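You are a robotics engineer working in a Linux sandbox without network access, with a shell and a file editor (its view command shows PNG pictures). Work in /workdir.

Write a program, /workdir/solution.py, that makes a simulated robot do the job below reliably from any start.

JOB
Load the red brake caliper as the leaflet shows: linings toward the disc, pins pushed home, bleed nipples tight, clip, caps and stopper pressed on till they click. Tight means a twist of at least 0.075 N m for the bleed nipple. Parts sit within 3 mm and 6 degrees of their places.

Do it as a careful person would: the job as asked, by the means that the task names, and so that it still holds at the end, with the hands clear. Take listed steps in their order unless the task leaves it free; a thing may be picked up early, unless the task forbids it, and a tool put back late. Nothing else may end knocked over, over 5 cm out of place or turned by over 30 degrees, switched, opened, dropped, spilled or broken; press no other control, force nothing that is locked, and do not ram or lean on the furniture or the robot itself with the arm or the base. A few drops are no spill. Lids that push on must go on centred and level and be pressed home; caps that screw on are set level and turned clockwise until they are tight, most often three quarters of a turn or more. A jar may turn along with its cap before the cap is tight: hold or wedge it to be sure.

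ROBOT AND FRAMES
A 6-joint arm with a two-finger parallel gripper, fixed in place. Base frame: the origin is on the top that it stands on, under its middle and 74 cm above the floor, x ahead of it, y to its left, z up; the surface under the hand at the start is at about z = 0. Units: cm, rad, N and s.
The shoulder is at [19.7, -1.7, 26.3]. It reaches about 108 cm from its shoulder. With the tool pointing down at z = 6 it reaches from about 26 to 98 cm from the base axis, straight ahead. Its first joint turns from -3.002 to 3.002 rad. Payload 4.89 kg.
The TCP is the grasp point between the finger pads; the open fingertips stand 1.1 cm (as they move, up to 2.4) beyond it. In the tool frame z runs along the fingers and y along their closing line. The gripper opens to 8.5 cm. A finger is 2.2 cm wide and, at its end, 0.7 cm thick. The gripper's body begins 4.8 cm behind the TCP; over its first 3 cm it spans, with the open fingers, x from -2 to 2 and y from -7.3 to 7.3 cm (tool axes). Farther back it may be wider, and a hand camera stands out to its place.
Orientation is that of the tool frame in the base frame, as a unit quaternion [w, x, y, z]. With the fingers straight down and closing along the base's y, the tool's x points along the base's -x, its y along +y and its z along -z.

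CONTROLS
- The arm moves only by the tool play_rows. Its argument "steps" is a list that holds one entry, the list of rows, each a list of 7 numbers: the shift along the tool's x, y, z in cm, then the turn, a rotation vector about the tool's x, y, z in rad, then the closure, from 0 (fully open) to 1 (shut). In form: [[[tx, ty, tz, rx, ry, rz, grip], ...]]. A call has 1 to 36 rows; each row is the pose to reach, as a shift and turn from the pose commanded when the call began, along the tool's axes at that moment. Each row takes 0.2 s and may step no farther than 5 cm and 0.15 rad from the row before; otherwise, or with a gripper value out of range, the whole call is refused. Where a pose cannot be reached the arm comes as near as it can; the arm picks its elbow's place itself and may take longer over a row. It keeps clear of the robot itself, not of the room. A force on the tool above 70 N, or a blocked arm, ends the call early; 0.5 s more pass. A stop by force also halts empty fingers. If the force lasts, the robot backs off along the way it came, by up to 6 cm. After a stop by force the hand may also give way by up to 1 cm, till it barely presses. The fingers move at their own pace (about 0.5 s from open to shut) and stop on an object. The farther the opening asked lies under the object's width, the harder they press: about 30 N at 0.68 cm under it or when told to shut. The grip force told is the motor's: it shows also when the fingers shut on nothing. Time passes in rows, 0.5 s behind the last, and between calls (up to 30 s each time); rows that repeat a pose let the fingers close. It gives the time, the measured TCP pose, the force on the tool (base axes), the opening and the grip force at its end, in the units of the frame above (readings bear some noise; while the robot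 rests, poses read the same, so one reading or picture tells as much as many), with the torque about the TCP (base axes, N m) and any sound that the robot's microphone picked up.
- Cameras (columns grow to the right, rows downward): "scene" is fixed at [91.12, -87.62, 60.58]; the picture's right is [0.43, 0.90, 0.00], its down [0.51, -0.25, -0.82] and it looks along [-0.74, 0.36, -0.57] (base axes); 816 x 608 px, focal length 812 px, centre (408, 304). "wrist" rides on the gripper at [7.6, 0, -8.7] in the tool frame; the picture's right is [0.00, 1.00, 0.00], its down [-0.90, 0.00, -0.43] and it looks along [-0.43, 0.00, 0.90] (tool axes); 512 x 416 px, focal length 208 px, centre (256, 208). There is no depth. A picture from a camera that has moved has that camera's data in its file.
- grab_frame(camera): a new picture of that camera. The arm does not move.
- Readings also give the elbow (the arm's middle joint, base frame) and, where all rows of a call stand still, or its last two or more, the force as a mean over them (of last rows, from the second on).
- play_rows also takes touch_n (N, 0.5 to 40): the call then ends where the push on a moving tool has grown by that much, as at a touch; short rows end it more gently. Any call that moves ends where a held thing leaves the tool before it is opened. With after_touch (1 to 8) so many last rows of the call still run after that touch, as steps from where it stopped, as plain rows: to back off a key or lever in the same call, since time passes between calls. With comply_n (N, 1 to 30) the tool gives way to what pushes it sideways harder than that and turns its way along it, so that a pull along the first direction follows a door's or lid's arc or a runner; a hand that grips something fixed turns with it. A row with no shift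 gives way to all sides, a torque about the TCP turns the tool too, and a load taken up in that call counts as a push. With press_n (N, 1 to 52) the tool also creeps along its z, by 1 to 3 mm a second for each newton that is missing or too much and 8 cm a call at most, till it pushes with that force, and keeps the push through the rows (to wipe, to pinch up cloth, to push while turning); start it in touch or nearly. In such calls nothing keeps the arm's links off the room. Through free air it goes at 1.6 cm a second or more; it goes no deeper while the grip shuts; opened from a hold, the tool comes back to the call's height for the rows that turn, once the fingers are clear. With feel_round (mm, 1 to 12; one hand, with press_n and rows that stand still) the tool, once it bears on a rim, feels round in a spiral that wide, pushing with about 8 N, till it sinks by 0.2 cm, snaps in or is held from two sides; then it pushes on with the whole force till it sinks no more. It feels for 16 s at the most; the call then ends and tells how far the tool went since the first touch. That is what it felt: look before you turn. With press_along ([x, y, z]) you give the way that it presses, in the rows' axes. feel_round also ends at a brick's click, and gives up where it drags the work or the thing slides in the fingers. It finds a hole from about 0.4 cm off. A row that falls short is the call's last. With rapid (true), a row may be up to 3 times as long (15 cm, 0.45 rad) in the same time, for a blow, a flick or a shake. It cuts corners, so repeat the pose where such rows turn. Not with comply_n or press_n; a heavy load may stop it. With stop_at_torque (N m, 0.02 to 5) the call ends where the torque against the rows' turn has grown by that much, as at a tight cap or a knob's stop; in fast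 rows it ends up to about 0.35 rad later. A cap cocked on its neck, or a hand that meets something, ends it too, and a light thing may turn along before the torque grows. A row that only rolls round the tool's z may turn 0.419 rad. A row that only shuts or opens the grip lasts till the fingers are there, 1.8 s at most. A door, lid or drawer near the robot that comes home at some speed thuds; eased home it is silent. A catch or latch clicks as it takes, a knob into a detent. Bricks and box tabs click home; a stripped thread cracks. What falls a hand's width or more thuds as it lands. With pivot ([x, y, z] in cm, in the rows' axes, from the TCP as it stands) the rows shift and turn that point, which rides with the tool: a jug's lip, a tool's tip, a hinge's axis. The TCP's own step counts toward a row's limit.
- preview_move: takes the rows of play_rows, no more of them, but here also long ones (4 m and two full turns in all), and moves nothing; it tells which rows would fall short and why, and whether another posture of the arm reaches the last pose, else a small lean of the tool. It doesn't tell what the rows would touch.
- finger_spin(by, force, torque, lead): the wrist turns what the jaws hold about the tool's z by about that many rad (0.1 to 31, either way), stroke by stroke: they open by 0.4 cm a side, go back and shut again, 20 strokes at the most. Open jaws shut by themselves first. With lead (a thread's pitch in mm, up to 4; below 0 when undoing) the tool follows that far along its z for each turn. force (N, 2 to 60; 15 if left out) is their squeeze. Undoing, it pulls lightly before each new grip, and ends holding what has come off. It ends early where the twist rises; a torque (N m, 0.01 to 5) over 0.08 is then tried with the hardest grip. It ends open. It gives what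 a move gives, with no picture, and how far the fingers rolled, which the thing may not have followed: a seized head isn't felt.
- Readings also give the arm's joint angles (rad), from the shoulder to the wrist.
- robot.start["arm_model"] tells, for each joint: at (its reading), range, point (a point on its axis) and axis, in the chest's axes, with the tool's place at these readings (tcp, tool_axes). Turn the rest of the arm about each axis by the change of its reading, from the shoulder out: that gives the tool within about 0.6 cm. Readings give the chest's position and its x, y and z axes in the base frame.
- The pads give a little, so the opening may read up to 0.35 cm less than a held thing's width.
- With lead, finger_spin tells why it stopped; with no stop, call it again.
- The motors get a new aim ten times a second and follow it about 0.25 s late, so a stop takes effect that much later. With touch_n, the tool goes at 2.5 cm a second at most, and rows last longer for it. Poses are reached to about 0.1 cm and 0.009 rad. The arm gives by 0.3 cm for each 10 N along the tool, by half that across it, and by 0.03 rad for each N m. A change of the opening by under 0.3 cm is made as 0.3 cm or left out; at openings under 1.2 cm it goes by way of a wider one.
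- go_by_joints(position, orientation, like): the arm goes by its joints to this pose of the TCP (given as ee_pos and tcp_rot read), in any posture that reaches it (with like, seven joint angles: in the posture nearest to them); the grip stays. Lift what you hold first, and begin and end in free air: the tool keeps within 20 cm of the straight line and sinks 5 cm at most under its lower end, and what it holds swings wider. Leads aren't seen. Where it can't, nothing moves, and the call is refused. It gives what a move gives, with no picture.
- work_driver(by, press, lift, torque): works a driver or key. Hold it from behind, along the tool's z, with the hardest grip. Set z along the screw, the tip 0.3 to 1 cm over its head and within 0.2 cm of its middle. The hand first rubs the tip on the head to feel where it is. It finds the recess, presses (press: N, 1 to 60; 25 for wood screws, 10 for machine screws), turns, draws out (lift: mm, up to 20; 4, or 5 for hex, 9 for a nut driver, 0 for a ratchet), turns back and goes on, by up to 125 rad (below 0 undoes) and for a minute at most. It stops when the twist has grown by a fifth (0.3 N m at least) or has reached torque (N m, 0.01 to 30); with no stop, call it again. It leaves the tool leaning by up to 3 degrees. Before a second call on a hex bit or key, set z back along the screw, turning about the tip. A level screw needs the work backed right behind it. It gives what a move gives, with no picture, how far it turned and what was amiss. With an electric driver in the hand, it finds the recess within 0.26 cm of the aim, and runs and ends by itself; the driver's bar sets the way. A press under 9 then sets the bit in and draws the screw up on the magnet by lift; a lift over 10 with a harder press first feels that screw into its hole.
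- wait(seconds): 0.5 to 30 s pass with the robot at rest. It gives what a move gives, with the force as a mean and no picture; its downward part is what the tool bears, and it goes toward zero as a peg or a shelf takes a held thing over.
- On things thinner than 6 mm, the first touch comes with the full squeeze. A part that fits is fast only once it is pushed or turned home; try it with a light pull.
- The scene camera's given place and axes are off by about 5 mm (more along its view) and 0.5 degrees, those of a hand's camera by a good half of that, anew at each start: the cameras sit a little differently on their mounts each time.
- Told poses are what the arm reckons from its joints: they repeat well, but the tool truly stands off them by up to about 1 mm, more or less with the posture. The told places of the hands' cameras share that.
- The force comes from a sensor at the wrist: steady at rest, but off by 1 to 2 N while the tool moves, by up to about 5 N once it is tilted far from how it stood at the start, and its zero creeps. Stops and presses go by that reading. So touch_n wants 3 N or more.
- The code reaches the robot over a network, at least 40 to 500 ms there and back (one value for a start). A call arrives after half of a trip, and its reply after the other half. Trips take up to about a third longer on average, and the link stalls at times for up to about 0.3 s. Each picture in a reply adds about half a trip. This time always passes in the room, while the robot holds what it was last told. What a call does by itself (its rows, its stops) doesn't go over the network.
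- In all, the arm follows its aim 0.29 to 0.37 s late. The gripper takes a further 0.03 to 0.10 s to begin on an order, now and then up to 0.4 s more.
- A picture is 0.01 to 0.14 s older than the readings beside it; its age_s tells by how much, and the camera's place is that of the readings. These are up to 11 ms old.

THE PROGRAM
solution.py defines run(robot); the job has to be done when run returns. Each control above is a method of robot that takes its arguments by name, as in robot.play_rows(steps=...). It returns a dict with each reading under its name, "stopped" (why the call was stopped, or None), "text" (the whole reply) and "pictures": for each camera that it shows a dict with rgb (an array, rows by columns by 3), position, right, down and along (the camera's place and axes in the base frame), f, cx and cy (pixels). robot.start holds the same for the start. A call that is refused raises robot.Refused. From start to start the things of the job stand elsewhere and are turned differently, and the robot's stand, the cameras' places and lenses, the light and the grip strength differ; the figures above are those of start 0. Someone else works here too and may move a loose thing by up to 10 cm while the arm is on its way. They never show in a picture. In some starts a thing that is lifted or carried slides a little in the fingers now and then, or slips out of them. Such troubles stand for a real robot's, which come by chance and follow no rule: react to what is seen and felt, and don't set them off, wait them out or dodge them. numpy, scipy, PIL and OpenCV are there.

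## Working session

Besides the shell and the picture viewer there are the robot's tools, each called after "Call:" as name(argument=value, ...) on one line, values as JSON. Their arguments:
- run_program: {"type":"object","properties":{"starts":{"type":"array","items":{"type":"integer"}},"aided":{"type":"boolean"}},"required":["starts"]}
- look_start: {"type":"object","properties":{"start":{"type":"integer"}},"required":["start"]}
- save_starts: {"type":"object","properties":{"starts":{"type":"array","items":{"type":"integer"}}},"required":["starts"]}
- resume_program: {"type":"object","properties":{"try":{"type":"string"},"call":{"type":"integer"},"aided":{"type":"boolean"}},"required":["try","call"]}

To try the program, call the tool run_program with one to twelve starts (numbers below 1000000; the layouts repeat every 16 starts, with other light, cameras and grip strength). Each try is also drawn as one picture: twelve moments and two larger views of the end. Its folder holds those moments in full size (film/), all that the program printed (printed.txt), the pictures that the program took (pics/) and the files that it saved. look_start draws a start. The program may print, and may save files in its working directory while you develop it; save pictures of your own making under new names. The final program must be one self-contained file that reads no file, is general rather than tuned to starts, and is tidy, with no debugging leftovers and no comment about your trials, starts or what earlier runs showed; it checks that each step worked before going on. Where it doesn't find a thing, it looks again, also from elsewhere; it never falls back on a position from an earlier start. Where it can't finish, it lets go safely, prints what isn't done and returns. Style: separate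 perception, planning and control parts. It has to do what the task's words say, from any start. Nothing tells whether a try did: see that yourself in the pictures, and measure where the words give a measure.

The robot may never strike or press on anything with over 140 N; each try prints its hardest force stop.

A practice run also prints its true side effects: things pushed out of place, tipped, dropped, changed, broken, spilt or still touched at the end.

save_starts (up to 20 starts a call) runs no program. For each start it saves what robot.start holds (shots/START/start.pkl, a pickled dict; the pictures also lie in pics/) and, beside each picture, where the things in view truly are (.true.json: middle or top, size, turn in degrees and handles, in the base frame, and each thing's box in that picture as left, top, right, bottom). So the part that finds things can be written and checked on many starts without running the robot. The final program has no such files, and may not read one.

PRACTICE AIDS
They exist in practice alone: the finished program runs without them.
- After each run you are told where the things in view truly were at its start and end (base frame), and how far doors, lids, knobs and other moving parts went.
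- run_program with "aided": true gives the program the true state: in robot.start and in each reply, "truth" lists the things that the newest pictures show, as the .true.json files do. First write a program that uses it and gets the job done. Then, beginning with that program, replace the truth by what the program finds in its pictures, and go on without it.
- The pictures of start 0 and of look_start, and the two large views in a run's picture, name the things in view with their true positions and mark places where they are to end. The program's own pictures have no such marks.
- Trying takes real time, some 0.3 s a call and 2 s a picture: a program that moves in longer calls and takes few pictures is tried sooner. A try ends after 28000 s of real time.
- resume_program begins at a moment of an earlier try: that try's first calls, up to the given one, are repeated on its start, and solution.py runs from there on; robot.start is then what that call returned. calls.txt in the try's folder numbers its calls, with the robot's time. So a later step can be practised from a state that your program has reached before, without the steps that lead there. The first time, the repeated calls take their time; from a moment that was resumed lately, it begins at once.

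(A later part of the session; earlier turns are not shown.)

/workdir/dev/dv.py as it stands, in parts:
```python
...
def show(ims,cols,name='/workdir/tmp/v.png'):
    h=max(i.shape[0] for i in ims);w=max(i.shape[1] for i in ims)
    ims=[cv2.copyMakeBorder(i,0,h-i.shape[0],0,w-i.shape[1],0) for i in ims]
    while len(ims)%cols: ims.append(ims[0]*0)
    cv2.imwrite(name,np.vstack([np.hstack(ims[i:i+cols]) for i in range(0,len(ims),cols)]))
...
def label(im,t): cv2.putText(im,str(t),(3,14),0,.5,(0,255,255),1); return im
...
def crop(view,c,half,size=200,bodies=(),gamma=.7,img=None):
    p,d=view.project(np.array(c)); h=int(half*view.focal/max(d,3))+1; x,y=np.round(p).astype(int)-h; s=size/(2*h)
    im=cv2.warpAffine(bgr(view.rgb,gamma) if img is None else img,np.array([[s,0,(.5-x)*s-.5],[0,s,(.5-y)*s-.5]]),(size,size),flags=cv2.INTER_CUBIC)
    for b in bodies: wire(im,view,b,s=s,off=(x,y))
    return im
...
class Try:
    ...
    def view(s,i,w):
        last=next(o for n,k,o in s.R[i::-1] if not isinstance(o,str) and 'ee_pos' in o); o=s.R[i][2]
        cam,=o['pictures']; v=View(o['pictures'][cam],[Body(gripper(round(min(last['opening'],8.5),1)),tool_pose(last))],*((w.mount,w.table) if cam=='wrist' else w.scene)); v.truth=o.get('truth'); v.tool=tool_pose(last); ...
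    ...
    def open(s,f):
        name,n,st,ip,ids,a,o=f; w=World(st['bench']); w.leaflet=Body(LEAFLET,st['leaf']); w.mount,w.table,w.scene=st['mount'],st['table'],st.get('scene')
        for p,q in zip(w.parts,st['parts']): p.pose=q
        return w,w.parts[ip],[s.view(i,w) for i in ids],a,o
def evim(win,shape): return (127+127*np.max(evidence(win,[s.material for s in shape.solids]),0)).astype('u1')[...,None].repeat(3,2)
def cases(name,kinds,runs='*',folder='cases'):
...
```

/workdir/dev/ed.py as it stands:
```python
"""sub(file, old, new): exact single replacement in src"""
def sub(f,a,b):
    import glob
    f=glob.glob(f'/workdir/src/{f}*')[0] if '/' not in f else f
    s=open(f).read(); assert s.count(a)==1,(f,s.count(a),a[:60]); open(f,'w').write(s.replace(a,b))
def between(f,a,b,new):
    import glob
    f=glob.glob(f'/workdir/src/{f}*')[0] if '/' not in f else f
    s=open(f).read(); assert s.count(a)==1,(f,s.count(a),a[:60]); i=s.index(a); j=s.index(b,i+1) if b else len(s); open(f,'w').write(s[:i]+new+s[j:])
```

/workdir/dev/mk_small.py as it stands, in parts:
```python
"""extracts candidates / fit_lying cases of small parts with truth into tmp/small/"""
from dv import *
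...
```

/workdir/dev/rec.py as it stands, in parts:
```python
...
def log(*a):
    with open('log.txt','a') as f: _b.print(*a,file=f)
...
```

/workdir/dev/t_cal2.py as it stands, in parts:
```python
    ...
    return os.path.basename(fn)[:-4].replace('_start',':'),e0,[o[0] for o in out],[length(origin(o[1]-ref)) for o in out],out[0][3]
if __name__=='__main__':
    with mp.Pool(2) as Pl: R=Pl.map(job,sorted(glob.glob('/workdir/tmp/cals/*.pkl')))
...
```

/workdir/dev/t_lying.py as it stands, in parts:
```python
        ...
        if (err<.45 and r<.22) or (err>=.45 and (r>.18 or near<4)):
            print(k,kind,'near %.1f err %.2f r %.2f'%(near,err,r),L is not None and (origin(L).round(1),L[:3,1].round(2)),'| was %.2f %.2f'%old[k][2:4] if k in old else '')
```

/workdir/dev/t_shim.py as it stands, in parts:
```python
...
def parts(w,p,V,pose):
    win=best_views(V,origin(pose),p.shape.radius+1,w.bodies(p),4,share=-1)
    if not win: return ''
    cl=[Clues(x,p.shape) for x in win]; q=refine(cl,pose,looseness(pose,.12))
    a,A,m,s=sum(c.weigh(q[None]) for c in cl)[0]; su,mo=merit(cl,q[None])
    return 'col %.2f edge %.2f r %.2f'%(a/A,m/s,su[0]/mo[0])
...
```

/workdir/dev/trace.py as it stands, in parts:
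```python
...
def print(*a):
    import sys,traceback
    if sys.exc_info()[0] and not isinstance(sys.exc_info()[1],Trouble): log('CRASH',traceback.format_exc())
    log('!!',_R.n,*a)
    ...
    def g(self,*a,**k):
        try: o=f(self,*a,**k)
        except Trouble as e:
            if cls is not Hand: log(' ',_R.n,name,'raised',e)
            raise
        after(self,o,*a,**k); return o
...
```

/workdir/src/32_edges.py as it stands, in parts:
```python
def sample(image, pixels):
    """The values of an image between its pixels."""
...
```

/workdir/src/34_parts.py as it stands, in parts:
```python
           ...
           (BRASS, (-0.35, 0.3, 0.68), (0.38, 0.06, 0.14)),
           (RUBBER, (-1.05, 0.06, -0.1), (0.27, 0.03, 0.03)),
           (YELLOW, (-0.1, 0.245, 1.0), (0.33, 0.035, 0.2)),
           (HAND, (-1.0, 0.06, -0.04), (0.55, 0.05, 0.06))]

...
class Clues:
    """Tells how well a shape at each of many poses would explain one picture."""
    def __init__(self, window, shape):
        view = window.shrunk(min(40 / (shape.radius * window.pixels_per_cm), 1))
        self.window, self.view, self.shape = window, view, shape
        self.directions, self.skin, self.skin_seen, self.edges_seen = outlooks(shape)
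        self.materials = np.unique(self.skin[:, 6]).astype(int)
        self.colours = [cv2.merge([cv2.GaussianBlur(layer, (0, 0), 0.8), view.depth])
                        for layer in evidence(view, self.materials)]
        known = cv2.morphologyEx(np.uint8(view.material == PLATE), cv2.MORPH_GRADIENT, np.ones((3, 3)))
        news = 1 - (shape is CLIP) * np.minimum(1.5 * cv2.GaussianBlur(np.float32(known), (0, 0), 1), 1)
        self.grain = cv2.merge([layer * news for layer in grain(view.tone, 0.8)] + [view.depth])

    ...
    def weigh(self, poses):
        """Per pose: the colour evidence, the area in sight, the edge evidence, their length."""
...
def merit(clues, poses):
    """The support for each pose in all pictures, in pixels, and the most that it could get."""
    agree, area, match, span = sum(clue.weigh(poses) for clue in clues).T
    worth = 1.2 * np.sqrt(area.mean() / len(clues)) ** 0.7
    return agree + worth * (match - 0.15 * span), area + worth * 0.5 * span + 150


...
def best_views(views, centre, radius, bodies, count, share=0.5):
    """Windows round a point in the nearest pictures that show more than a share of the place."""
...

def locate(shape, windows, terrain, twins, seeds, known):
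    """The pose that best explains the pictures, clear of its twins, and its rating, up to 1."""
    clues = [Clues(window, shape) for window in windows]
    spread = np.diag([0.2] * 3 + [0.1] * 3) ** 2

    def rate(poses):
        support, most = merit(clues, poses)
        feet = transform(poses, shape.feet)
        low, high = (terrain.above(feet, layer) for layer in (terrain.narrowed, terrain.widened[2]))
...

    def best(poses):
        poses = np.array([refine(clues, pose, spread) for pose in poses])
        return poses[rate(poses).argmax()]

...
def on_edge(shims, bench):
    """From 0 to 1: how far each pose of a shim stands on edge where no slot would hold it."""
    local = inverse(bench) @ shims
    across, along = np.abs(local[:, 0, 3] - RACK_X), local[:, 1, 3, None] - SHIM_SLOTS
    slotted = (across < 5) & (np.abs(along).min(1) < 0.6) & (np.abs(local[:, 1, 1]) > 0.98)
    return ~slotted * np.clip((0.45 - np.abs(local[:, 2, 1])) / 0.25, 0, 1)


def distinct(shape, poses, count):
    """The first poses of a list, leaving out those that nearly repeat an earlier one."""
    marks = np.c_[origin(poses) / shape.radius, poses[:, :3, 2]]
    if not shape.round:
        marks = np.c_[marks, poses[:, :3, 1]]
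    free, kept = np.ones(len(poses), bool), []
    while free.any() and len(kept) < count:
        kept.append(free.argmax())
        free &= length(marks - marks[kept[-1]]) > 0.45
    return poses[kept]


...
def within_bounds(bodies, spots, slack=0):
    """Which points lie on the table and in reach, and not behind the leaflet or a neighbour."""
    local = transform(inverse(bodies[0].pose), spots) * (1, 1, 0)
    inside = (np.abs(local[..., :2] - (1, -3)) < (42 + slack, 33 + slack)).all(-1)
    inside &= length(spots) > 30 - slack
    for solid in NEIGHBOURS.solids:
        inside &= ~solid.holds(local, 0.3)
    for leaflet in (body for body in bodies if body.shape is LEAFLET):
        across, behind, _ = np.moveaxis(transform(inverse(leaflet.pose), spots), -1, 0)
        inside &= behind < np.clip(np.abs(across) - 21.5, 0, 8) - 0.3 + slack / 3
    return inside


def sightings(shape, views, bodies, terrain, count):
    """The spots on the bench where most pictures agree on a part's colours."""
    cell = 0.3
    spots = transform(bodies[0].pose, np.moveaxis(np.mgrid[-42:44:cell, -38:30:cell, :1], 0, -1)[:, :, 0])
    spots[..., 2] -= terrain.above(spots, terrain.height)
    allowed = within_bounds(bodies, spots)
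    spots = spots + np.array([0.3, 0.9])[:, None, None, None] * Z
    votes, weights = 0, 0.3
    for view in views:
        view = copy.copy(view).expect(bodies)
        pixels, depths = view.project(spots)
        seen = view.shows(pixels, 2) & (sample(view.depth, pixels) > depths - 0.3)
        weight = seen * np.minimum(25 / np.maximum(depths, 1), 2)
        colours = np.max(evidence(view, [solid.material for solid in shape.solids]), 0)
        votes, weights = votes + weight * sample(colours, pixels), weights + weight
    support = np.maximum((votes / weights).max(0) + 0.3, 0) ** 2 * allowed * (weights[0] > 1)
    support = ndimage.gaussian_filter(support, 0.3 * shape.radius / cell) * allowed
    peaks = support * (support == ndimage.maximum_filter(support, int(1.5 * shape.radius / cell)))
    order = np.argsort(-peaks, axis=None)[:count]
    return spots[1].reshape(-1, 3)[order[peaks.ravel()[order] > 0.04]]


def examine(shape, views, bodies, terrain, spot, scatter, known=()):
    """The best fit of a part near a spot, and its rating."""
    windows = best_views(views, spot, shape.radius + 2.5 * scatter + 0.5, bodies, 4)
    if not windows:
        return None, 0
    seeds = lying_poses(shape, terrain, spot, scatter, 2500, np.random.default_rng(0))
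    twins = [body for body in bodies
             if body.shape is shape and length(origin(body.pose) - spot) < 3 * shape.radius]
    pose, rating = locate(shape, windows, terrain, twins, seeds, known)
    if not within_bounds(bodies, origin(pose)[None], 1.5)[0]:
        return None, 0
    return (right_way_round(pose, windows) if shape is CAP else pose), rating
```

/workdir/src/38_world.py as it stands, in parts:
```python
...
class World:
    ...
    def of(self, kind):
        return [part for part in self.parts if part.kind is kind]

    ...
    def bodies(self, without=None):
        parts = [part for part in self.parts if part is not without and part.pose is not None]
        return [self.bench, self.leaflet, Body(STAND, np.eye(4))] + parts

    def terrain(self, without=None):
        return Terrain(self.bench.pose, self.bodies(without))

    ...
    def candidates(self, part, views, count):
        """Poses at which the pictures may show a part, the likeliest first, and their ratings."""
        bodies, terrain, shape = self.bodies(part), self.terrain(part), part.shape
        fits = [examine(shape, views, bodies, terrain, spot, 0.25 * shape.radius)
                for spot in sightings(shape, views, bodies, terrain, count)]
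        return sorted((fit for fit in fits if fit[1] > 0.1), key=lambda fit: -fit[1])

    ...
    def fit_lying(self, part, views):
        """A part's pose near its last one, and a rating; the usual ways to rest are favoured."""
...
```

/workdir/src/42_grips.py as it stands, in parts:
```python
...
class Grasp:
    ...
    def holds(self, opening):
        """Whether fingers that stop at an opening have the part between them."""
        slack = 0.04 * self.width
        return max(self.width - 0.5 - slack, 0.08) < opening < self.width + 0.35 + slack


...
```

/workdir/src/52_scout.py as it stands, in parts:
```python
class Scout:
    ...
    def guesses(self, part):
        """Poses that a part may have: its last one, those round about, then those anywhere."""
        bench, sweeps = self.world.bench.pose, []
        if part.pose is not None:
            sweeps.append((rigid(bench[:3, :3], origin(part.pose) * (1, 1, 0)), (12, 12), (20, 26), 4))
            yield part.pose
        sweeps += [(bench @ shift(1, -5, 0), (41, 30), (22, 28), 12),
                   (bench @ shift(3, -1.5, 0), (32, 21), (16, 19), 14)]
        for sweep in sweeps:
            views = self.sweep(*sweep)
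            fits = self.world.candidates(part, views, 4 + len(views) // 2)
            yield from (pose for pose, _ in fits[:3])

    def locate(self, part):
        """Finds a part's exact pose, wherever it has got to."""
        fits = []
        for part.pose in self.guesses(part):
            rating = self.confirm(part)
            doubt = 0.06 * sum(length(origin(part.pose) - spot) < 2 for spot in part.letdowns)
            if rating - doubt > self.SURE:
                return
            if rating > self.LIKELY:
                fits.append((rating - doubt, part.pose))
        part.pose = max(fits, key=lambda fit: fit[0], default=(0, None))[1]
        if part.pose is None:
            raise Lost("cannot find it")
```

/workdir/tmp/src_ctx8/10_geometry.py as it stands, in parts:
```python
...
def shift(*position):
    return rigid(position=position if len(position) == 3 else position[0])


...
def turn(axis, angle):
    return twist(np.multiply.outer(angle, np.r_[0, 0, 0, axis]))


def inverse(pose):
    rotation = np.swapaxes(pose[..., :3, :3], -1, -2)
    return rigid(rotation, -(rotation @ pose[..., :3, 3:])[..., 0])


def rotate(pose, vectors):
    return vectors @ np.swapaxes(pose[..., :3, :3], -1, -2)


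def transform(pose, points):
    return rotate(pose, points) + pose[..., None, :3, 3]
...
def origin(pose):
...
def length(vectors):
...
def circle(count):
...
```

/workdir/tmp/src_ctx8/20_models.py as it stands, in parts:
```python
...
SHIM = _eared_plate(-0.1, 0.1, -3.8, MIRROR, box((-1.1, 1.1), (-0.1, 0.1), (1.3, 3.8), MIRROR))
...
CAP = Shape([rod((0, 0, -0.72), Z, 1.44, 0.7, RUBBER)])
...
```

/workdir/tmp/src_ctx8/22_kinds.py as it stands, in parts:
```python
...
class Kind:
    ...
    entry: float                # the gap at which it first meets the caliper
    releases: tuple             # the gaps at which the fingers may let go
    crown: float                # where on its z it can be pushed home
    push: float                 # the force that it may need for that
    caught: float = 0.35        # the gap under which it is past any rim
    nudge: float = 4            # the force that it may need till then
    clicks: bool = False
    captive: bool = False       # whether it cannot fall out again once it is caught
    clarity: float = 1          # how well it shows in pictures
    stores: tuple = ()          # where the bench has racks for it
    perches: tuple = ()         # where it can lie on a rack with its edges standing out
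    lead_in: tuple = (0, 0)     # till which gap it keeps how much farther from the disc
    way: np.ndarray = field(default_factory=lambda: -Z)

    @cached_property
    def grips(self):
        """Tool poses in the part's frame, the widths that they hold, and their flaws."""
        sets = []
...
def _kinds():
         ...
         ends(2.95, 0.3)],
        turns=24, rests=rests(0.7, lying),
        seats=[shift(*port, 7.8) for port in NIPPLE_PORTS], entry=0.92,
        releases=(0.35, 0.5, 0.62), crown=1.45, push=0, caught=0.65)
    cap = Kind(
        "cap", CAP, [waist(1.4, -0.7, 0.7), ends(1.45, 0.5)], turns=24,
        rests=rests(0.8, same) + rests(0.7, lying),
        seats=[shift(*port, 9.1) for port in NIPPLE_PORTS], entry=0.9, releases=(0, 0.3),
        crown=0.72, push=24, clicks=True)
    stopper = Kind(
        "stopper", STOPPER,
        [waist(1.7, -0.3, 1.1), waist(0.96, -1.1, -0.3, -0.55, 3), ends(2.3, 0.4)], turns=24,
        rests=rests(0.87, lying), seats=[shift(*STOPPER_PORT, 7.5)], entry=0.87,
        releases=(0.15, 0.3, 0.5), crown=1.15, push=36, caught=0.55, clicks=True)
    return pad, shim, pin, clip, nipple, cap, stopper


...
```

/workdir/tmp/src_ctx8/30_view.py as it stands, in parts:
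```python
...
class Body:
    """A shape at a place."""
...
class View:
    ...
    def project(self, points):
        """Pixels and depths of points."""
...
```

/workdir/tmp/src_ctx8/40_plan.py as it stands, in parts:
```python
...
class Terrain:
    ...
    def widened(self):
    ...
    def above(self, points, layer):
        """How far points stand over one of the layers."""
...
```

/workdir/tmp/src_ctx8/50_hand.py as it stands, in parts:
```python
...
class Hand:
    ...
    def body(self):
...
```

```bash
cd /workdir/dev; cat > t_small.py <<'EOF'
"""t_small.py kinds tag [old]: candidates and fit_lying of small parts on tmp/small"""
from dv import *
import multiprocessing as mp
cv2.setNumThreads(1)
def job(fn):
    out={}
    for name in('candidates','fit_lying'):
      for key,w,p,V,a,o,tr in cases(name,sys.argv[1].split(','),os.path.basename(fn)[:-4],'small'):
        others=[origin(q.pose) for q in w.of(p.kind) if q is not p and q.pose is not None]
        tr=[t for t in tr if all(length(t[0]-q)>1 for q in others)]
        err=lambda pose:99 if pose is None else min([length(t[0]-origin(pose)) for t in tr],default=99)
        b=lambda pose:None if pose is None else origin(inverse(w.bench.pose)@pose).round(1)
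        if name=='candidates': out[key+'c%d'%w.parts.index(p)]=(name,p.kind.name,[b(shift(t[0])) for t in tr[:1]],[(err(q),r,b(q)) for q,r in w.candidates(p,V,*a)])
        else:
            pose,r=w.fit_lying(p,V); out[key]=(name,p.kind.name,err(p.pose),[(err(pose),r,b(pose))])
    return out
if __name__=='__main__':
    with mp.Pool(2) as P: R={k:v for o in P.imap(job,sorted(glob.glob('/workdir/tmp/small/*.pkl'))) for k,v in o.items()}
    pickle.dump(R,open(f'/workdir/tmp/sm_{sys.argv[2]}.pkl','wb'))
    for kind in sys.argv[1].split(','):
        for name in('candidates','fit_lying'):
            A=np.array([f[:2] for v in R.values() if v[:2]==(name,kind) for f in v[3]]).reshape(-1,2); g=A[:,0]<.6
            if len(A): print(kind,name,'true',g.sum(),np.sort(A[g,1])[:8].round(2),'med %.2f'%np.median(A[g,1]),'false',(~g).sum(),np.sort(A[~g,1])[::-1][:10].round(2))
    for k,(name,kind,t,F) in R.items():
        if name=='candidates' and (t and not(F and F[0][0]<.6)): print(k,kind,t,*['%s %.2f%s'%(p,r,'*'*int(e<.6)) for e,r,p in F[:4]])
        if name=='fit_lying' and ((F[0][0]>=.6 and (F[0][1]>.2 or t<2)) or (F[0][0]<.6 and F[0][1]<.45)): print(k,kind,'near %.1f err %.2f r %.2f'%(t,*F[0][:2]),F[0][2])
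EOF
export OMP_NUM_THREADS=1 OPENBLAS_NUM_THREADS=1; time python3 t_small.py cap a0 | cut -c1-170 | head -70
```

```text
cap candidates true 69 [0.28 0.28 0.29 0.29 0.34 0.34 0.37 0.39] med 0.48 false 145 [0.59 0.51 0.51 0.5  0.44 0.42 0.42 0.41 0.41 0.4 ]
cap fit_lying true 100 [0.35 0.35 0.39 0.48 0.55 0.55 0.63 0.64] med 0.79 false 53 [0.56 0.49 0.49 0.46 0.42 0.42 0.41 0.38 0.38 0.37]
032:103:505 cap near 3.5 err 0.09 r 0.35 [ 6.8 10.   0.8]
032:109:643c10 cap [array([2.4, 6.2, 1.3])] [-0.6 -0.9  7.3] 0.31 [-0.9  0.8  7.6] 0.30 [-3.3  0.2  6.4] 0.30 [-0.7  0.8  7.7] 0.29
032:109:664c10 cap [array([2.4, 6.2, 1.3])] [-0.5  0.8  7.9] 0.27 [-0.3 -0.7  7.9] 0.26 [-1.   0.7  8.1] 0.22 [-0.5 -0.6  7.9] 0.22
032:109:711c10 cap [array([2.4, 6.2, 1.3])] [-0.3 -0.7  7.8] 0.26 [-0.7  0.6  8. ] 0.23 [-1.3  0.5  9.2] 0.23 [1.5 0.8 8.8] 0.21
032:109:742c10 cap [array([2.4, 6.2, 1.3])] [-0.5  0.8  7.8] 0.27 [-0.3 -0.7  7.7] 0.23 [-0.1  1.  10.1] 0.19 [-0.4 -0.8  8.1] 0.16
032:109:784c10 cap [array([2.4, 6.2, 1.3])] [-1.5  0.1  9.5] 0.40 [-0.4 -1.5  8.6] 0.33 [ 0.1 -1.6  9.1] 0.29 [-0.3 -1.6  9.2] 0.27
032:109:830c10 cap [array([2.4, 6.2, 1.3])] [-0.2 -0.9  8.2] 0.29 [0.2 0.7 8. ] 0.21 [-0.5 -0.9  8.3] 0.21 [1.5 0.3 9.2] 0.18
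032:109:850c10 cap [array([2.4, 6.2, 1.3])] [-1.   0.8  7.6] 0.38 [-0.6 -0.9  7.5] 0.30 [-1.4  0.6  8.8] 0.28 [-1.2  0.8  7.8] 0.26
032:109:892c10 cap [array([2.4, 6.2, 1.3])] [-0.3  0.8  7.9] 0.31 [-1.7 -0.1  9.5] 0.30 [-0.2  0.7  7.6] 0.29 [-0.1  1.   8.1] 0.28
032:109:566 cap near 0.7 err 0.25 r 0.39 [6.2 8.7 0.9]
032:109:649 cap near 9.8 err 9.80 r 0.37 [-0.6 -0.9  7.4]
032:109:682 cap near 9.3 err 8.56 r 0.46 [-1.   0.9  7. ]
032:109:688 cap near 8.6 err 8.76 r 0.49 [-1.1  0.9  7.3]
032:109:703 cap near 9.4 err 8.99 r 0.34 [-1.   0.9  7.7]
032:109:717 cap near 9.9 err 10.18 r 0.27 [-0.7 -0.8  8. ]
032:109:723 cap near 9.2 err 11.14 r 0.41 [-1.3 -0.1  9.7]
032:109:790 cap near 10.9 err 9.13 r 0.34 [-1.   0.8  7.8]
032:109:796 cap near 11.0 err 9.91 r 0.42 [-0.7 -0.9  7.5]
032:109:802 cap near 11.3 err 9.89 r 0.32 [ 0.1 -0.7  8. ]
032:109:836 cap near 10.2 err 10.02 r 0.56 [-0.6 -0.9  7.7]
032:109:842 cap near 10.0 err 10.13 r 0.49 [-0.7 -0.9  7.8]
032:109:856 cap near 8.9 err 9.16 r 0.37 [-0.4  0.5  7.9]
032:109:868 cap near 10.1 err 9.17 r 0.37 [-0.4  0.6  7.9]
032:98:32c10 cap [array([ 24.2, -14.1,   0.8])] [-17.6   1.3   4.8] 0.39 [ 24.2 -14.1   0.7] 0.39*
032:98:648c10 cap [array([ 24.2, -14.1,   0.8])] [-1.5  0.3  9.5] 0.35 [ 24.1 -14.1   0.8] 0.34* [-0.3 -1.5  9.3] 0.27 [-1.5  0.2  8.7] 0.24
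032:98:668c10 cap [array([ 24.2, -14.1,   0.8])] [-0.5  0.6  7.6] 0.33 [-0.1 -0.8  7.9] 0.24 [ 0.6  1.1 10.1] 0.23 [ 0.7 -0.8  8.1] 0.20
032:98:710c10 cap [array([ 24.2, -14.1,   0.8])] [-1.6  0.3  9.6] 0.37 [ 24.2 -14.1   0.7] 0.34* [0.  0.8 8.1] 0.30 [ 0.1 -1.5  9.5] 0.22
032:98:747c10 cap [array([ 43.4, -19.6,   0.8])] [ 1.1 -1.1  9.8] 0.59 [ 3.9 -0.   7.8] 0.11
032:98:883c10 cap [array([ 43.4, -19.6,   0.8])] [-0.2  1.   8.3] 0.31 [ 0.1 -0.9 10. ] 0.29 [-0.2  0.8  8.2] 0.26 [-1.2  0.2  9.3] 0.11
032:98:558 cap near 3.8 err 0.11 r 0.35 [27.9 10.5  0.7]
032:98:612 cap near 99.0 err 99.00 r 0.25 [-0.6 -0.6  7.8]
032:98:654 cap near 30.7 err 29.53 r 0.34 [-0.2  0.9  8. ]
032:98:660 cap near 29.5 err 29.46 r 0.36 [-0.   1.   8.1]
032:98:686 cap near 29.6 err 28.56 r 0.35 [0.8 0.8 7.6]
032:98:753 cap near 99.0 err 99.00 r 0.38 [-0.1 -0.9  7.6]
032:98:768 cap near 99.0 err 99.00 r 0.31 [-0.5 -0.8  8. ]
032:98:818 cap near 99.0 err 99.00 r 0.38 [-1.1  0.9  7.3]
032:98:889 cap near 48.8 err 49.25 r 0.42 [-0.9  0.9  7.5]
032:98:895 cap near 99.0 err 99.00 r 0.31 [-0.1 -0.8  7.7]
real	3m8.160s
user	5m21.959s
sys	0m8.706s
```

```bash
cd /workdir/dev; cat > _e.py <<'EOF'
from ed import *
between('34','def locate(shape, windows','    def best(poses):','''def unrest(shape, poses, terrain):
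    """A doubt about poses that lie sunk in, afloat, or about to tip."""
    feet = transform(poses, shape.feet)
    bare, low, high = (terrain.above(feet, layer)
                       for layer in (terrain.bare, terrain.narrowed, terrain.widened[2]))
    sunk = sum(share * np.maximum(-heights.min(1) - 0.05, 0)
               for share, heights in ((0.85, bare), (0.15, low)))
    heights = np.where(high > -0.5, high, np.where(low > -0.5, low, bare))
    sides = (feet - feet.mean(1, keepdims=True)) @ rotate(turn(Z, circle(6)), X).T > -0.3
    afloat, tipping = heights.min(1), np.where(sides, heights[..., None], 9).min(1).max(1)
    return (0.5 * np.minimum(sunk, 1.5) + 0.2 * np.clip(afloat - 0.05, 0, 1)
            + 0.12 * np.clip(tipping - 0.5, 0, 2))


def overlap(shape, poses, other):
    """The share of a shape's skin that lies within another body, or on one of its own kind."""
    skin = transform(inverse(other.pose) @ poses, shape.skin[::len(shape.skin) // 20, :3])
    margin = 0.2 if other.shape is shape else 0
    return np.any([solid.holds(skin, margin) for solid in other.shape.solids], 0).mean(1)


def locate(shape, windows, terrain, others, seeds, known):
    """The pose that best explains the pictures, clear of other parts, and its rating, up to 1."""
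    clues = [Clues(window, shape) for window in windows]
    spread = np.diag([0.2] * 3 + [0.1] * 3) ** 2

    def rate(poses):
        support, most = merit(clues, poses)
        doubt = unrest(shape, poses, terrain) + sum(0.6 * overlap(shape, poses, other)
                                                    for other in others)
        if shape is SHIM:
            doubt += 0.5 * on_edge(poses, terrain.bench)
        if shape is CAP:
            doubt += 0.25 * in_nook(origin(poses), terrain.bench)
        return support - most.mean() * doubt

''')
sub('34','''def distinct(shape, poses, count):''','''def in_nook(points, bench):
    """Which points lie in or over the caliper's window, whose shadows look like black rubber."""
    return (np.abs(transform(inverse(bench), points)[..., :2]) < (4, 2.6)).all(-1)


def distinct(shape, poses, count):''')
sub('34','''    twins = [body for body in bodies
             if body.shape is shape and length(origin(body.pose) - spot) < 3 * shape.radius]
    pose, rating = locate(shape, windows, terrain, twins, seeds, known)
''','''    others = [body for body in bodies if body.shape.radius < 8
              and length(origin(body.pose) - spot) < 2 * shape.radius + body.shape.radius]
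    pose, rating = locate(shape, windows, terrain, others, seeds, known)
''')
sub('34','''    allowed = within_bounds(bodies, spots)
''','''    allowed = within_bounds(bodies, spots) * (1 - 0.6 * (shape is CAP) * in_nook(spots, bodies[0].pose))
''')
EOF
python3 _e.py; export OMP_NUM_THREADS=1 OPENBLAS_NUM_THREADS=1; time python3 t_small.py cap a1 | cut -c1-170 | head -70
```

```text
cap candidates true 69 [0.28 0.28 0.29 0.29 0.34 0.34 0.37 0.39] med 0.48 false 37 [0.34 0.34 0.32 0.24 0.23 0.22 0.21 0.21 0.21 0.2 ]
cap fit_lying true 100 [0.29 0.35 0.35 0.48 0.55 0.55 0.62 0.64] med 0.79 false 53 [0.19 0.13 0.12 0.11 0.08 0.   0.   0.   0.   0.  ]
032:103:505 cap near 3.5 err 0.09 r 0.35 [ 6.8 10.   0.8]
032:109:643c10 cap [array([2.4, 6.2, 1.3])] [-8.1  0.2  1.5] 0.20 [-7.9  1.5  1.4] 0.19 [-4.7  7.3  1.4] 0.17 [-7.9 -2.6  1.4] 0.11
032:109:664c10 cap [array([2.4, 6.2, 1.3])] [-6.3  6.7  1.5] 0.17 [6.9 6.6 1.5] 0.13
032:109:711c10 cap [array([2.4, 6.2, 1.3])] [-5.2  7.1  1.4] 0.14 [-3.7  7.   1.3] 0.13 [-1.8  7.1  1.4] 0.10
032:109:742c10 cap [array([2.4, 6.2, 1.3])]
032:109:784c10 cap [array([2.4, 6.2, 1.3])]
032:109:830c10 cap [array([2.4, 6.2, 1.3])]
032:109:850c10 cap [array([2.4, 6.2, 1.3])] [-8.1  6.6  1.5] 0.17 [-5.6  6.7  1.5] 0.16 [8.3 4.  1.3] 0.10
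032:109:892c10 cap [array([2.4, 6.2, 1.3])]
032:109:566 cap near 0.7 err 0.23 r 0.29 [6.  8.8 0.7]
032:98:668c10 cap [array([ 24.2, -14.1,   0.8])] [-8.6 -2.9  1.5] 0.23 [-8.7 -2.   1.6] 0.18 [-4.5  7.4  1.4] 0.16 [-7.4 -4.   1.6] 0.13
032:98:747c10 cap [array([ 43.4, -19.6,   0.8])] [ 1.1 -1.1  9.9] 0.32
032:98:883c10 cap [array([ 43.4, -19.6,   0.8])]
032:98:558 cap near 3.8 err 0.11 r 0.35 [27.9 10.5  0.7]
real	3m34.390s
user	6m1.905s
sys	0m8.929s
```

```bash
cd /workdir/dev; cat > _t.py <<'EOF'
from dv import *
ims=[]
for key,w,p,V,a,o,tr in cases('candidates',['cap'],'032_start109','small'):
    if key.split(':')[-1] not in('711','850'): continue
    c=tr[0][0] if length(origin(inverse(w.bench.pose)@shift(tr[0][0]))-[2.4,6.2,1.3])<1 else tr[1][0]
    c=transform(w.bench.pose,np.array([[2.4,6.2,1.3]]))[0]
    W=best_views(V,c,4,w.bodies(p),6,share=.2)
    print(key,len(V),len(W),[origin(inverse(w.bench.pose)@v.camera).round(0) for v in W])
    for v in W: ims+=[crop(v,c,4,200),crop(v,c,4,200,img=evim(v,CAP))]
    print(examine(CAP,V,w.bodies(p),w.terrain(p),c,.25)[1],[origin(inverse(w.bench.pose)@shift(s)).round(1) for s in sightings(CAP,V,w.bodies(p),w.terrain(p),40)])
show(ims,6)
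EOF
python3 _t.py
```

```text
032:109:711 4 0 []
0 [array([-1.2,  3.1,  7.1]), array([-5.1,  6.4,  1.5]), array([13.2, -6.5,  1.7]), array([-3.9,  6.4,  1.5]), array([-6.6,  6.1,  1.5]), array([-1.2,  6.4,  1.5]), array([-2.4,  6.4,  1.5]), array([5.7, 7. , 1.5]), array([4.5, 7. , 1.5]), array([-7.2, -2.6,  1.5]), array([1.2, 7. , 1.5]), array([-1.5,  1. ,  7.9]), array([13.2, 10.3,  1.7]), array([-3.6,  0.1,  6.3]), array([7.2, 2.2, 1.5]), array([-0.6, -1.1,  7.9]), array([0.6, 1. , 7.9]), array([-0.9,  0.1,  9. ]), array([1.8, 1.3, 7.9]), array([ 1.8, -1.4,  7.9]), array([-31.8, -13.4,   0.9]), array([18.3, 17.5,  0.9]), array([17.7, 13. ,  0.9]), array([18. , 12.7,  0.9]), array([17.7, 10.6,  1.7]), array([-31.8,  -8.3,   0.9]), array([-32.1,  -7.7,   0.9]), array([-31.8, -10.7,   0.9]), array([-31.8, -10.1,   0.9]), array([-32.1,  -5.9,   0.9]), array([-31.8, -10.4,   0.9]), array([-31.8, -11. ,   0.9]), array([-32.1,  -5.6,   0.9]), array([-32.1,  -3.5,   0.9]), array([-32.1,  -3.8,   0.9]), array([-32.1,  -4.1,   0.9]), array([-32.1,  -4.4,   0.9]), array([-32.1,  -2.9,   0.9]), array([-32.1,  -3.2,   0.9]), array([-32.1,  -2.6,   0.9])]
032:109:850 4 0 []
0 [array([-5.7,  6.4,  1.5]), array([-7.5,  6.4,  1.5]), array([-7.5, -2. ,  1.5]), array([13.5, -6.5,  1.7]), array([7.2, 4.3, 1.5]), array([7.2, 2.8, 1.5]), array([-22.8,  11.5,   1.7]), array([7.2, 6.7, 1.5]), array([-1.2,  1. ,  7.9]), array([-8.4,  0.1,  1.5]), array([-7.8,  1.6,  1.5]), array([-1.2, -1.4,  7.9]), array([28.5,  1.3,  0.9]), array([28.5,  1. ,  0.9]), array([28.5,  3.1,  0.9]), array([28.5,  2.8,  0.9]), array([28.2,  2.8,  0.9]), array([28.2,  3.4,  0.9]), array([28.2,  1.3,  0.9]), array([28.2,  1. ,  0.9]), array([28.5,  2.5,  0.9]), array([28.5,  2.2,  0.9]), array([28.5,  1.9,  0.9]), array([28.5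,  1.6,  0.9]), array([28.5,  3.4,  0.9]), array([28.2,  3.1,  0.9]), array([28.2,  1.9,  0.9]), array([28.2,  1.6,  0.9]), array([28.2,  2.2,  0.9]), array([28.2,  2.5,  0.9]), array([1.2, 7.3, 1.5]), array([-1.8, -6.2,  1.5]), array([-26.7,   0.4,   0.9]), array([-27.6,  -1.1,   0.9]), array([-27.9,   3.7,   0.9]), array([23.4, 10.3,  1.7]), array([3.6, 0.1, 6.3]), array([ 28.5, -17.6,   0.9]), array([28.5,  7.3,  0.9]), array([28.5,  7. ,  0.9])]Traceback (most recent call last):
  File "/workdir/dev/_t.py", line 11, in <module>
    show(ims,6)
    ~~~~^^^^^^^
  File "/workdir/dev/dv.py", line 8, in show
    h=max(i.shape[0] for i in ims);w=max(i.shape[1] for i in ims)
ValueError: max() iterable argument is empty
```

View /workdir/tmp/v.png

```text
The path /workdir/tmp/v.png does not exist. Please provide a valid path.
```

```bash
cd /workdir/dev; cat > _t.py <<'EOF'
from dv import *
ims=[]
for key,w,p,V,a,o,tr in cases('candidates',['cap'],'032_start109','small'):
    if key.split(':')[-1] not in('34','742','784','830'): continue
    c=transform(w.bench.pose,np.array([[2.4,6.2,1.3]]))[0]
    W=best_views(V,c,4,w.bodies(p),6,share=.2)
    print(key,len(V),len(W),[origin(inverse(w.bench.pose)@v.camera).round(0).tolist() for v in W])
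    for v in W[:3]: ims+=[label(crop(v,c,4,200),key),crop(v,c,4,200,img=evim(v,CAP))]
    print(examine(CAP,V,w.bodies(p),w.terrain(p),c,.25)[1])
show(ims,6)
EOF
python3 _t.py
```

```text
032:109:34 16 6 [[-2.0, 4.0, 23.0], [13.0, 12.0, 23.0], [13.0, 19.0, 23.0], [-26.0, 6.0, 23.0], [32.0, 5.0, 23.0], [32.0, -2.0, 23.0]]
-0.07712232602651052
032:109:34 16 6 [[-2.0, 4.0, 23.0], [13.0, 12.0, 23.0], [13.0, 19.0, 23.0], [-26.0, 6.0, 23.0], [32.0, 5.0, 23.0], [32.0, -2.0, 23.0]]
-0.07712232602651052
032:109:742 4 1 [[-11.0, 11.0, 22.0]]
0.12273595745327867
032:109:784 12 3 [[1.0, 14.0, 23.0], [14.0, 14.0, 23.0], [-23.0, 5.0, 22.0]]
0.0
032:109:830 14 2 [[14.0, 13.0, 17.0], [-7.0, 13.0, 20.0]]
0.03577859477705408
```

View /workdir/tmp/v.png

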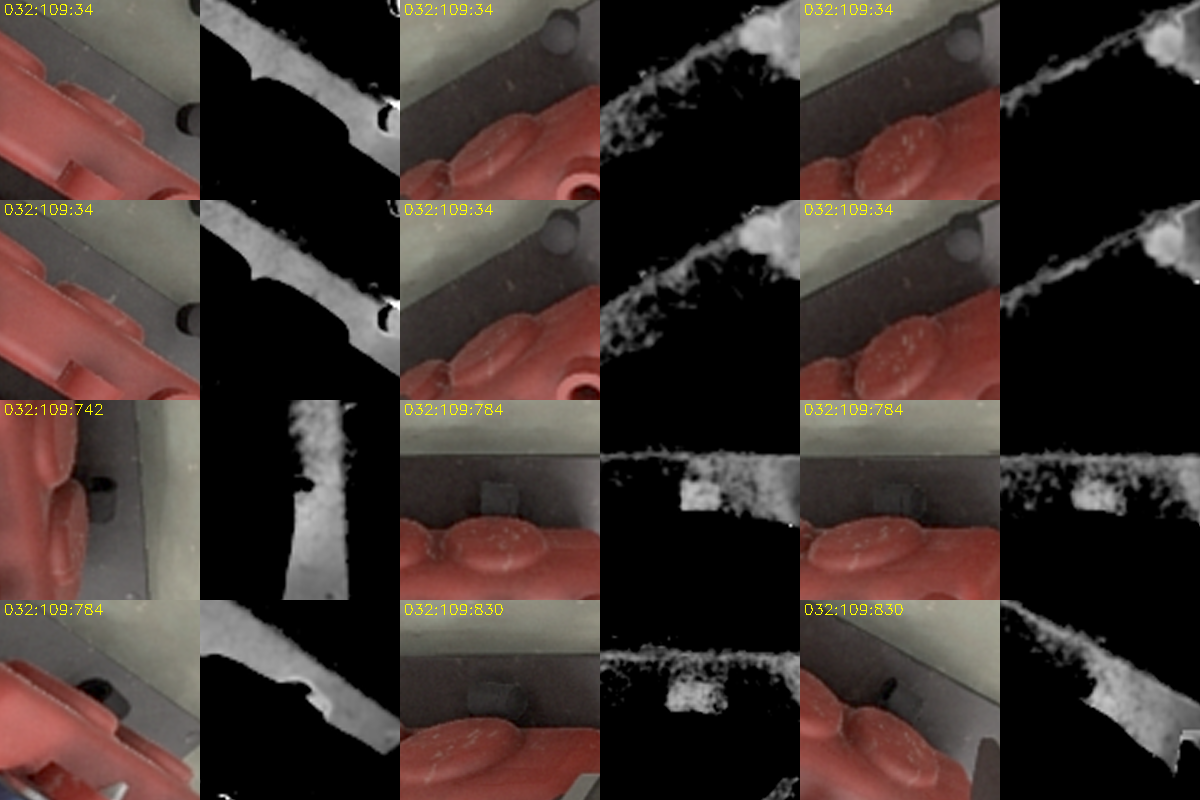

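```bash
cd /workdir/dev; cat > _t.py <<'EOF'
from dv import *
ims=[]
for key,w,p,V,a,o,tr in cases('candidates',['cap'],'032_start109','small'):
    if key.split(':')[-1] not in('742','784','830'): continue
    t=[t for t in tr if t[0][2]<3][0]; c=t[0]; B=w.bench.pose
    W=best_views(V,c,2.1,w.bodies(p),4)
    cl=[Clues(v,CAP) for v in W]
    P=shift(c)@turn(Z,circle(24))@turn(Y,np.pi/2)
    s,m=merit(cl,P); i=s.argmax()
    print(key,origin(inverse(B)@shift(c)),len(W),'raw %.2f'%(s[i]/m[i]),'most',m[i],'unrest',unrest(CAP,P[i:i+1],w.terrain(p)),[c_.weigh(P[i:i+1]).round(0).tolist() for c_ in cl])
    q,r=examine(CAP,V,w.bodies(p),w.terrain(p),c,.25); print(origin(inverse(B)@q),r)
EOF
python3 _t.py
```

```text
032:109:742 [2.41 6.2  1.3 ] 1 raw 0.01 most 559.3696 unrest [0.] [[[-57.0, 188.0, 18.0, 61.0]]]
[2.623 6.378 1.528] 0.18671983286825827
032:109:784 [2.41 6.2  1.3 ] 3 raw -0.01 most 1409.8448 unrest [0.] [[[-8.0, 176.0, 15.0, 53.0]], [[-42.0, 239.0, 15.0, 74.0]], [[-88.0, 180.0, 13.0, 48.0]]]
[4.053 4.954 7.051] 0.0
032:109:830 [2.41 6.2  1.3 ] 2 raw -0.01 most 1659.0686 unrest [0.75] [[[-78.0, 468.0, 23.0, 103.0]], [[-41.0, 240.0, 14.0, 71.0]]]
[2.635 6.548 2.044] -0.0034812020971610024
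```

```bash
cd /workdir/dev; cat > _t.py <<'EOF'
from dv import *
ims=[]
for key,w,p,V,a,o,tr in cases('candidates',['cap'],'032_start109','small'):
    if key.split(':')[-1] not in('784','830'): continue
    t=[t for t in tr if t[0][2]<3][0]; c=t[0]; B=w.bench.pose
    W=best_views(V,c,2.1,w.bodies(p),4)
    cl=[Clues(v,CAP) for v in W]
    P=shift(c)@turn(Z,circle(24))@turn(Y,np.pi/2)
    s,m=merit(cl,P); i=s.argmax(); print(t,(inverse(B)@P[i])[:3,2])
    for v in W: ims+=[crop(v,c,1.8,200,gamma=.45),crop(v,c,1.8,200,[Body(CAP,P[i])],img=evim(v,CAP))]
    for v in W:
        sm=cv2.GaussianBlur(np.float32(v.rgb),(0,0),.8); r,g,b=cv2.split(np.log(sm/np.float32(v.table)+.08)); H=np.dstack([(r+g+b)/3,r-g,g-b])
        print([sample(H,v.project(transform(B,np.array([q])))[0])[0].round(2).tolist() for q in([2.4,6.5,1.9],[2.4,6.9,1.3],[4.2,6.8,.6],[0.6,6.8,.6])])
show(ims,6)
EOF
python3 _t.py
```

```text
(array([31.975, 59.515,  1.344]), 90, 172.0) [1.    0.001 0.   ]
[[-1.3700000047683716, 0.07999999821186066, -0.10000000149011612], [-1.4500000476837158, 0.07999999821186066, -0.05999999865889549], [-1.2899999618530273, 0.11999999731779099, -0.05999999865889549], [-1.5800000429153442, 0.20000000298023224, -0.03999999910593033]]
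[[-1.409999966621399, 0.07000000029802322, -0.07000000029802322], [-1.5, 0.07000000029802322, -0.05999999865889549], [-1.409999966621399, 0.15000000596046448, -0.05000000074505806], [-1.4500000476837158, 0.15000000596046448, -0.029999999329447746]]
[[-1.350000023841858, 0.05000000074505806, -0.07999999821186066], [-0.8999999761581421, 0.05999999865889549, -0.09000000357627869], [-1.0299999713897705, 0.07000000029802322, -0.10000000149011612], [-0.8199999928474426, 0.07000000029802322, -0.10000000149011612]]
(array([31.975, 59.515,  1.344]), 90, 172.0) [ 0.966 -0.258  0.   ]
[[-1.3799999952316284, 0.07000000029802322, -0.03999999910593033], [-1.4600000381469727, 0.07999999821186066, -0.029999999329447746], [-1.4500000476837158, 0.17000000178813934, -0.029999999329447746], [-1.4600000381469727, 0.1599999964237213, -0.03999999910593033]]
[[-1.2899999618530273, 0.05000000074505806, -0.09000000357627869], [-1.2599999904632568, 0.10000000149011612, -0.07999999821186066], [-0.9100000262260437, 0.10000000149011612, -0.07999999821186066], [-1.3300000429153442, 0.12999999523162842, -0.019999999552965164]]
```

View /workdir/tmp/v.png

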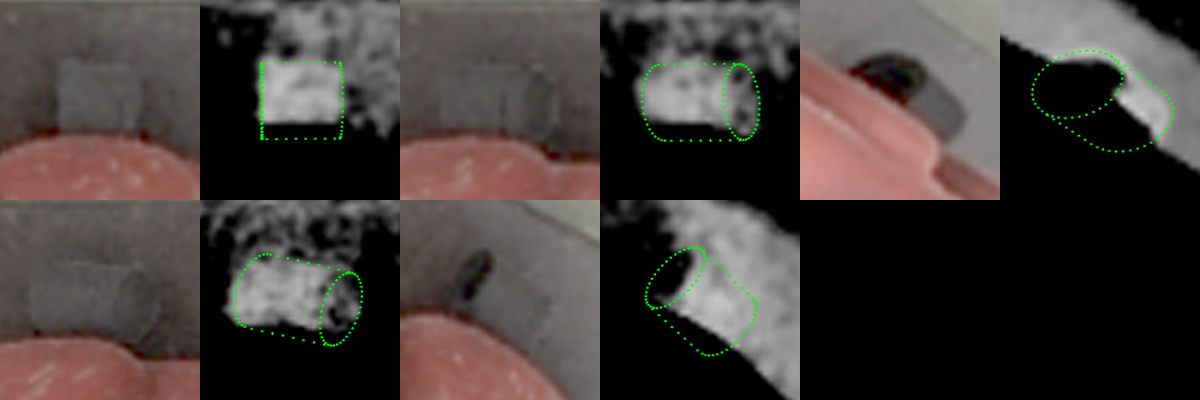

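```bash
cd /workdir/dev; cat > _e.py <<'EOF'
from ed import *
sub('34','''           (RUBBER, (-1.05, 0.06, -0.1), (0.27, 0.03, 0.03)),
''','''           (RUBBER, (-1.05, 0.06, -0.1), (0.27, 0.03, 0.03)),
           (RUBBER, (-1.95, 0.06, -0.04), (0.35, 0.1, 0.1)),
''')
EOF
python3 _e.py; python3 _t.py >/dev/null; export OMP_NUM_THREADS=1 OPENBLAS_NUM_THREADS=1; time python3 t_small.py cap a2 | cut -c1-170 | head -70
```

```text
cap candidates true 72 [0.13 0.21 0.28 0.43 0.43 0.44 0.44 0.44] med 0.61 false 59 [0.36 0.35 0.32 0.28 0.26 0.26 0.25 0.25 0.25 0.24]
cap fit_lying true 102 [0.21 0.34 0.43 0.56 0.6  0.67 0.72 0.72] med 0.87 false 51 [0.18 0.18 0.17 0.1  0.05 0.   0.   0.   0.   0.  ]
032:109:643c10 cap [array([2.4, 6.2, 1.3])] [-8.1  0.1  1.5] 0.21 [-8.1 -0.8  1.5] 0.17 [2.5 6.3 1.4] 0.13*
032:109:664c10 cap [array([2.4, 6.2, 1.3])] [-6.3  6.7  1.5] 0.17 [6.9 6.6 1.5] 0.13
032:109:711c10 cap [array([2.4, 6.2, 1.3])] [-6.4  7.1  1.4] 0.14
032:109:784c10 cap [array([2.4, 6.2, 1.3])] [0.7 6.2 1.7] 0.22 [4.  5.9 1.7] 0.19 [0.9 6.2 1.4] 0.11
032:109:830c10 cap [array([2.4, 6.2, 1.3])] [0.8 6.2 1.6] 0.24 [2.7 6.2 1.5] 0.21*
032:109:850c10 cap [array([2.4, 6.2, 1.3])] [-5.6  6.7  1.5] 0.16 [-8.1  6.6  1.6] 0.14
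032:109:892c10 cap [array([2.4, 6.2, 1.3])] [0.7 6.2 1.6] 0.23 [1.  6.8 1.4] 0.11
032:109:560 cap near 4.6 err 0.55 r 0.21 [6.2 9.1 0.7]
032:109:566 cap near 0.7 err 0.19 r 0.34 [6.  8.8 0.7]
032:98:668c10 cap [array([ 24.2, -14.1,   0.8])] [0.8 6.2 1.8] 0.26 [-2.1  6.4  1.7] 0.25 [0.6 6.3 2. ] 0.20 [-4.1  5.9  1.5] 0.19
032:98:747c10 cap [array([ 43.4, -19.6,   0.8])] [ 1.  -1.   9.7] 0.32
032:98:883c10 cap [array([ 43.4, -19.6,   0.8])]
032:98:558 cap near 3.8 err 0.11 r 0.43 [27.9 10.5  0.7]
real	3m35.510s
user	5m59.939s
sys	0m8.633s
```

```bash
cd /workdir/dev; cat > _e.py <<'EOF'
from ed import *
sub('34','''        self.colours = [cv2.merge([cv2.GaussianBlur(layer, (0, 0), 0.8), view.depth])
''','''        nearest = np.where(cv2.dilate(np.uint8(view.material == RED), np.ones((5, 5), np.uint8)),
                           cv2.erode(view.depth, np.ones((5, 5), np.uint8)), view.depth)
        self.colours = [cv2.merge([cv2.GaussianBlur(layer, (0, 0), 0.8), nearest])
''')
EOF
cp ../src/34_parts.py ../tmp/34_a2.py; python3 _e.py; export OMP_NUM_THREADS=1 OPENBLAS_NUM_THREADS=1; time python3 t_small.py cap a3 | cut -c1-170 | head -70
```

```text
cap candidates true 72 [0.14 0.23 0.3  0.43 0.43 0.45 0.45 0.45] med 0.61 false 64 [0.36 0.32 0.32 0.29 0.27 0.26 0.26 0.25 0.25 0.25]
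cap fit_lying true 102 [0.21 0.34 0.43 0.56 0.6  0.67 0.72 0.72] med 0.87 false 51 [0.21 0.18 0.18 0.1  0.06 0.   0.   0.   0.   0.  ]
032:109:643c10 cap [array([2.4, 6.2, 1.3])] [-8.1  0.9  1.5] 0.18 [-5.4  7.3  1.4] 0.18 [-7.9  2.1  1.4] 0.18 [-7.9 -0.4  1.3] 0.16
032:109:664c10 cap [array([2.4, 6.2, 1.3])] [-6.3  6.7  1.5] 0.15 [7.2 6.6 1.6] 0.14
032:109:711c10 cap [array([2.4, 6.2, 1.3])] [-4.1  7.   1.4] 0.14 [-5.3  7.1  1.3] 0.14 [-1.7  6.5  1.4] 0.12
032:109:784c10 cap [array([2.4, 6.2, 1.3])] [0.6 6.2 1.6] 0.25 [0.9 6.2 1.4] 0.18 [4.5 5.8 1.6] 0.14
032:109:830c10 cap [array([2.4, 6.2, 1.3])] [0.8 6.2 1.6] 0.27 [2.7 6.2 1.5] 0.23* [-5.2  5.9  1.7] 0.20
032:109:850c10 cap [array([2.4, 6.2, 1.3])] [-6.4  6.7  1.4] 0.16 [-8.1  6.6  1.6] 0.13
032:109:892c10 cap [array([2.4, 6.2, 1.3])] [1.  6.8 1.4] 0.12
032:109:560 cap near 4.6 err 0.55 r 0.21 [6.2 9.1 0.7]
032:109:566 cap near 0.7 err 0.19 r 0.34 [6.  8.8 0.7]
032:109:836 cap near 10.2 err 10.79 r 0.21 [-0.1 -1.7  8.2]
032:98:668c10 cap [array([ 24.2, -14.1,   0.8])] [0.1 6.2 1.5] 0.25 [-2.1  6.4  1.7] 0.25 [-4.2  5.9  1.6] 0.23 [-7.4 -3.8  1.6] 0.18
032:98:747c10 cap [array([ 43.4, -19.6,   0.8])] [ 1.  -1.   9.7] 0.32
032:98:883c10 cap [array([ 43.4, -19.6,   0.8])] [4.9 5.9 1.6] 0.13
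032:98:558 cap near 3.8 err 0.11 r 0.43 [27.9 10.5  0.7]
real	5m0.324s
user	7m12.522s
sys	0m10.807s
```

```bash
cd /workdir/dev; cp ../tmp/34_a2.py ../src/34_parts.py; cat > _e.py <<'EOF'
from ed import *
sub('22','''    clarity: float = 1          # how well it shows in pictures
''','''    clarity: float = 1          # how well it shows in the caliper
    sure: float = 0.3           # the rating from which a fit is taken to be the part
''')
sub('22','''        crown=0.72, push=24, clicks=True)''','''        crown=0.72, push=24, clicks=True, sure=0.45)''')
sub('52','''            if rating - doubt > self.SURE:''','''            if rating - doubt > part.kind.sure:''')
sub('52','''                   (bench @ shift(3, -1.5, 0), (32, 21), (16, 19), 14)]''','''                   (bench, (10, 9), (14, 18), 8),
                   (bench @ shift(3, -1.5, 0), (32, 21), (16, 19), 14)]''')
sub('34','''(1, -3)) < (42 + slack, 33 + slack))''','''(4, -3)) < (45 + slack, 33 + slack))''')
sub('34','''np.mgrid[-42:44:cell,''','''np.mgrid[-42:50:cell,''')
EOF
python3 _e.py; export OMP_NUM_THREADS=1 OPENBLAS_NUM_THREADS=1; time python3 t_small.py "bleed nipple,stopper,clip" b1 | cut -c1-170 | head -40
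```

```text
bleed nipple candidates true 33 [0.21 0.21 0.22 0.22 0.22 0.23 0.24 0.24] med 0.27 false 0 []
bleed nipple fit_lying true 161 [-0.09  0.1   0.32  0.33  0.39  0.41  0.45  0.47] med 0.67 false 16 [ 0.    0.    0.   -0.4  -0.49 -0.5  -0.51 -0.51 -0.51 -0.51]
stopper candidates true 3 [0.32 0.55 0.58] med 0.55 false 0 []
stopper fit_lying true 48 [0.58 0.62 0.63 0.67 0.73 0.74 0.74 0.74] med 0.83 false 4 [ 0.   -0.51 -0.52 -0.53]
clip candidates true 1 [0.51] med 0.51 false 1 [0.17]
clip fit_lying true 49 [0.33 0.34 0.37 0.37 0.39 0.43 0.44 0.49] med 0.58 false 0 []
031:106:441 clip near 0.1 err 0.12 r 0.43 [-4.3  9.7  1.2]
031:107:373 bleed nipple near 0.1 err 0.08 r 0.39 [2.  6.7 1.3]
031:107:403 bleed nipple near 1.5 err 0.07 r 0.45 [2.1 6.8 1.3]
031:107:433 bleed nipple near 0.1 err 0.05 r 0.41 [2.1 6.8 1.3]
031:107:529 bleed nipple near 0.2 err 0.08 r 0.33 [2.  6.8 1.3]
031:99:271 clip near 7.0 err 0.10 r 0.33 [27.  18.9  0.9]
031:99:277 clip near 0.1 err 0.08 r 0.34 [27.  18.8  0.9]
031:99:315 clip near 0.0 err 0.15 r 0.37 [ -3.2 -15.    0.9]
031:99:332 clip near 1.5 err 0.16 r 0.39 [ -4.8 -15.    0.9]
032:101:413c8 bleed nipple [array([ -2.6, -11.4,   0.7])]
032:101:327 bleed nipple near 0.1 err 0.12 r 0.10 [-10.1 -12.4   0.8]
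032:107:371 bleed nipple near 0.1 err 0.04 r 0.32 [2.1 6.8 1.3]
032:109:362c7 bleed nipple [array([ 10.6, -17.9,   0.7])]
032:109:286 clip near 0.5 err 0.02 r 0.37 [ -2.6 -15.3   0.9]
032:109:308 clip near 0.5 err 0.04 r 0.44 [0.  0.  8.4]
032:98:325 bleed nipple near 0.0 err 0.02 r -0.09 [ 5.5 14.2  0.7]
real	3m28.820s
user	5m17.551s
sys	0m10.633s
```

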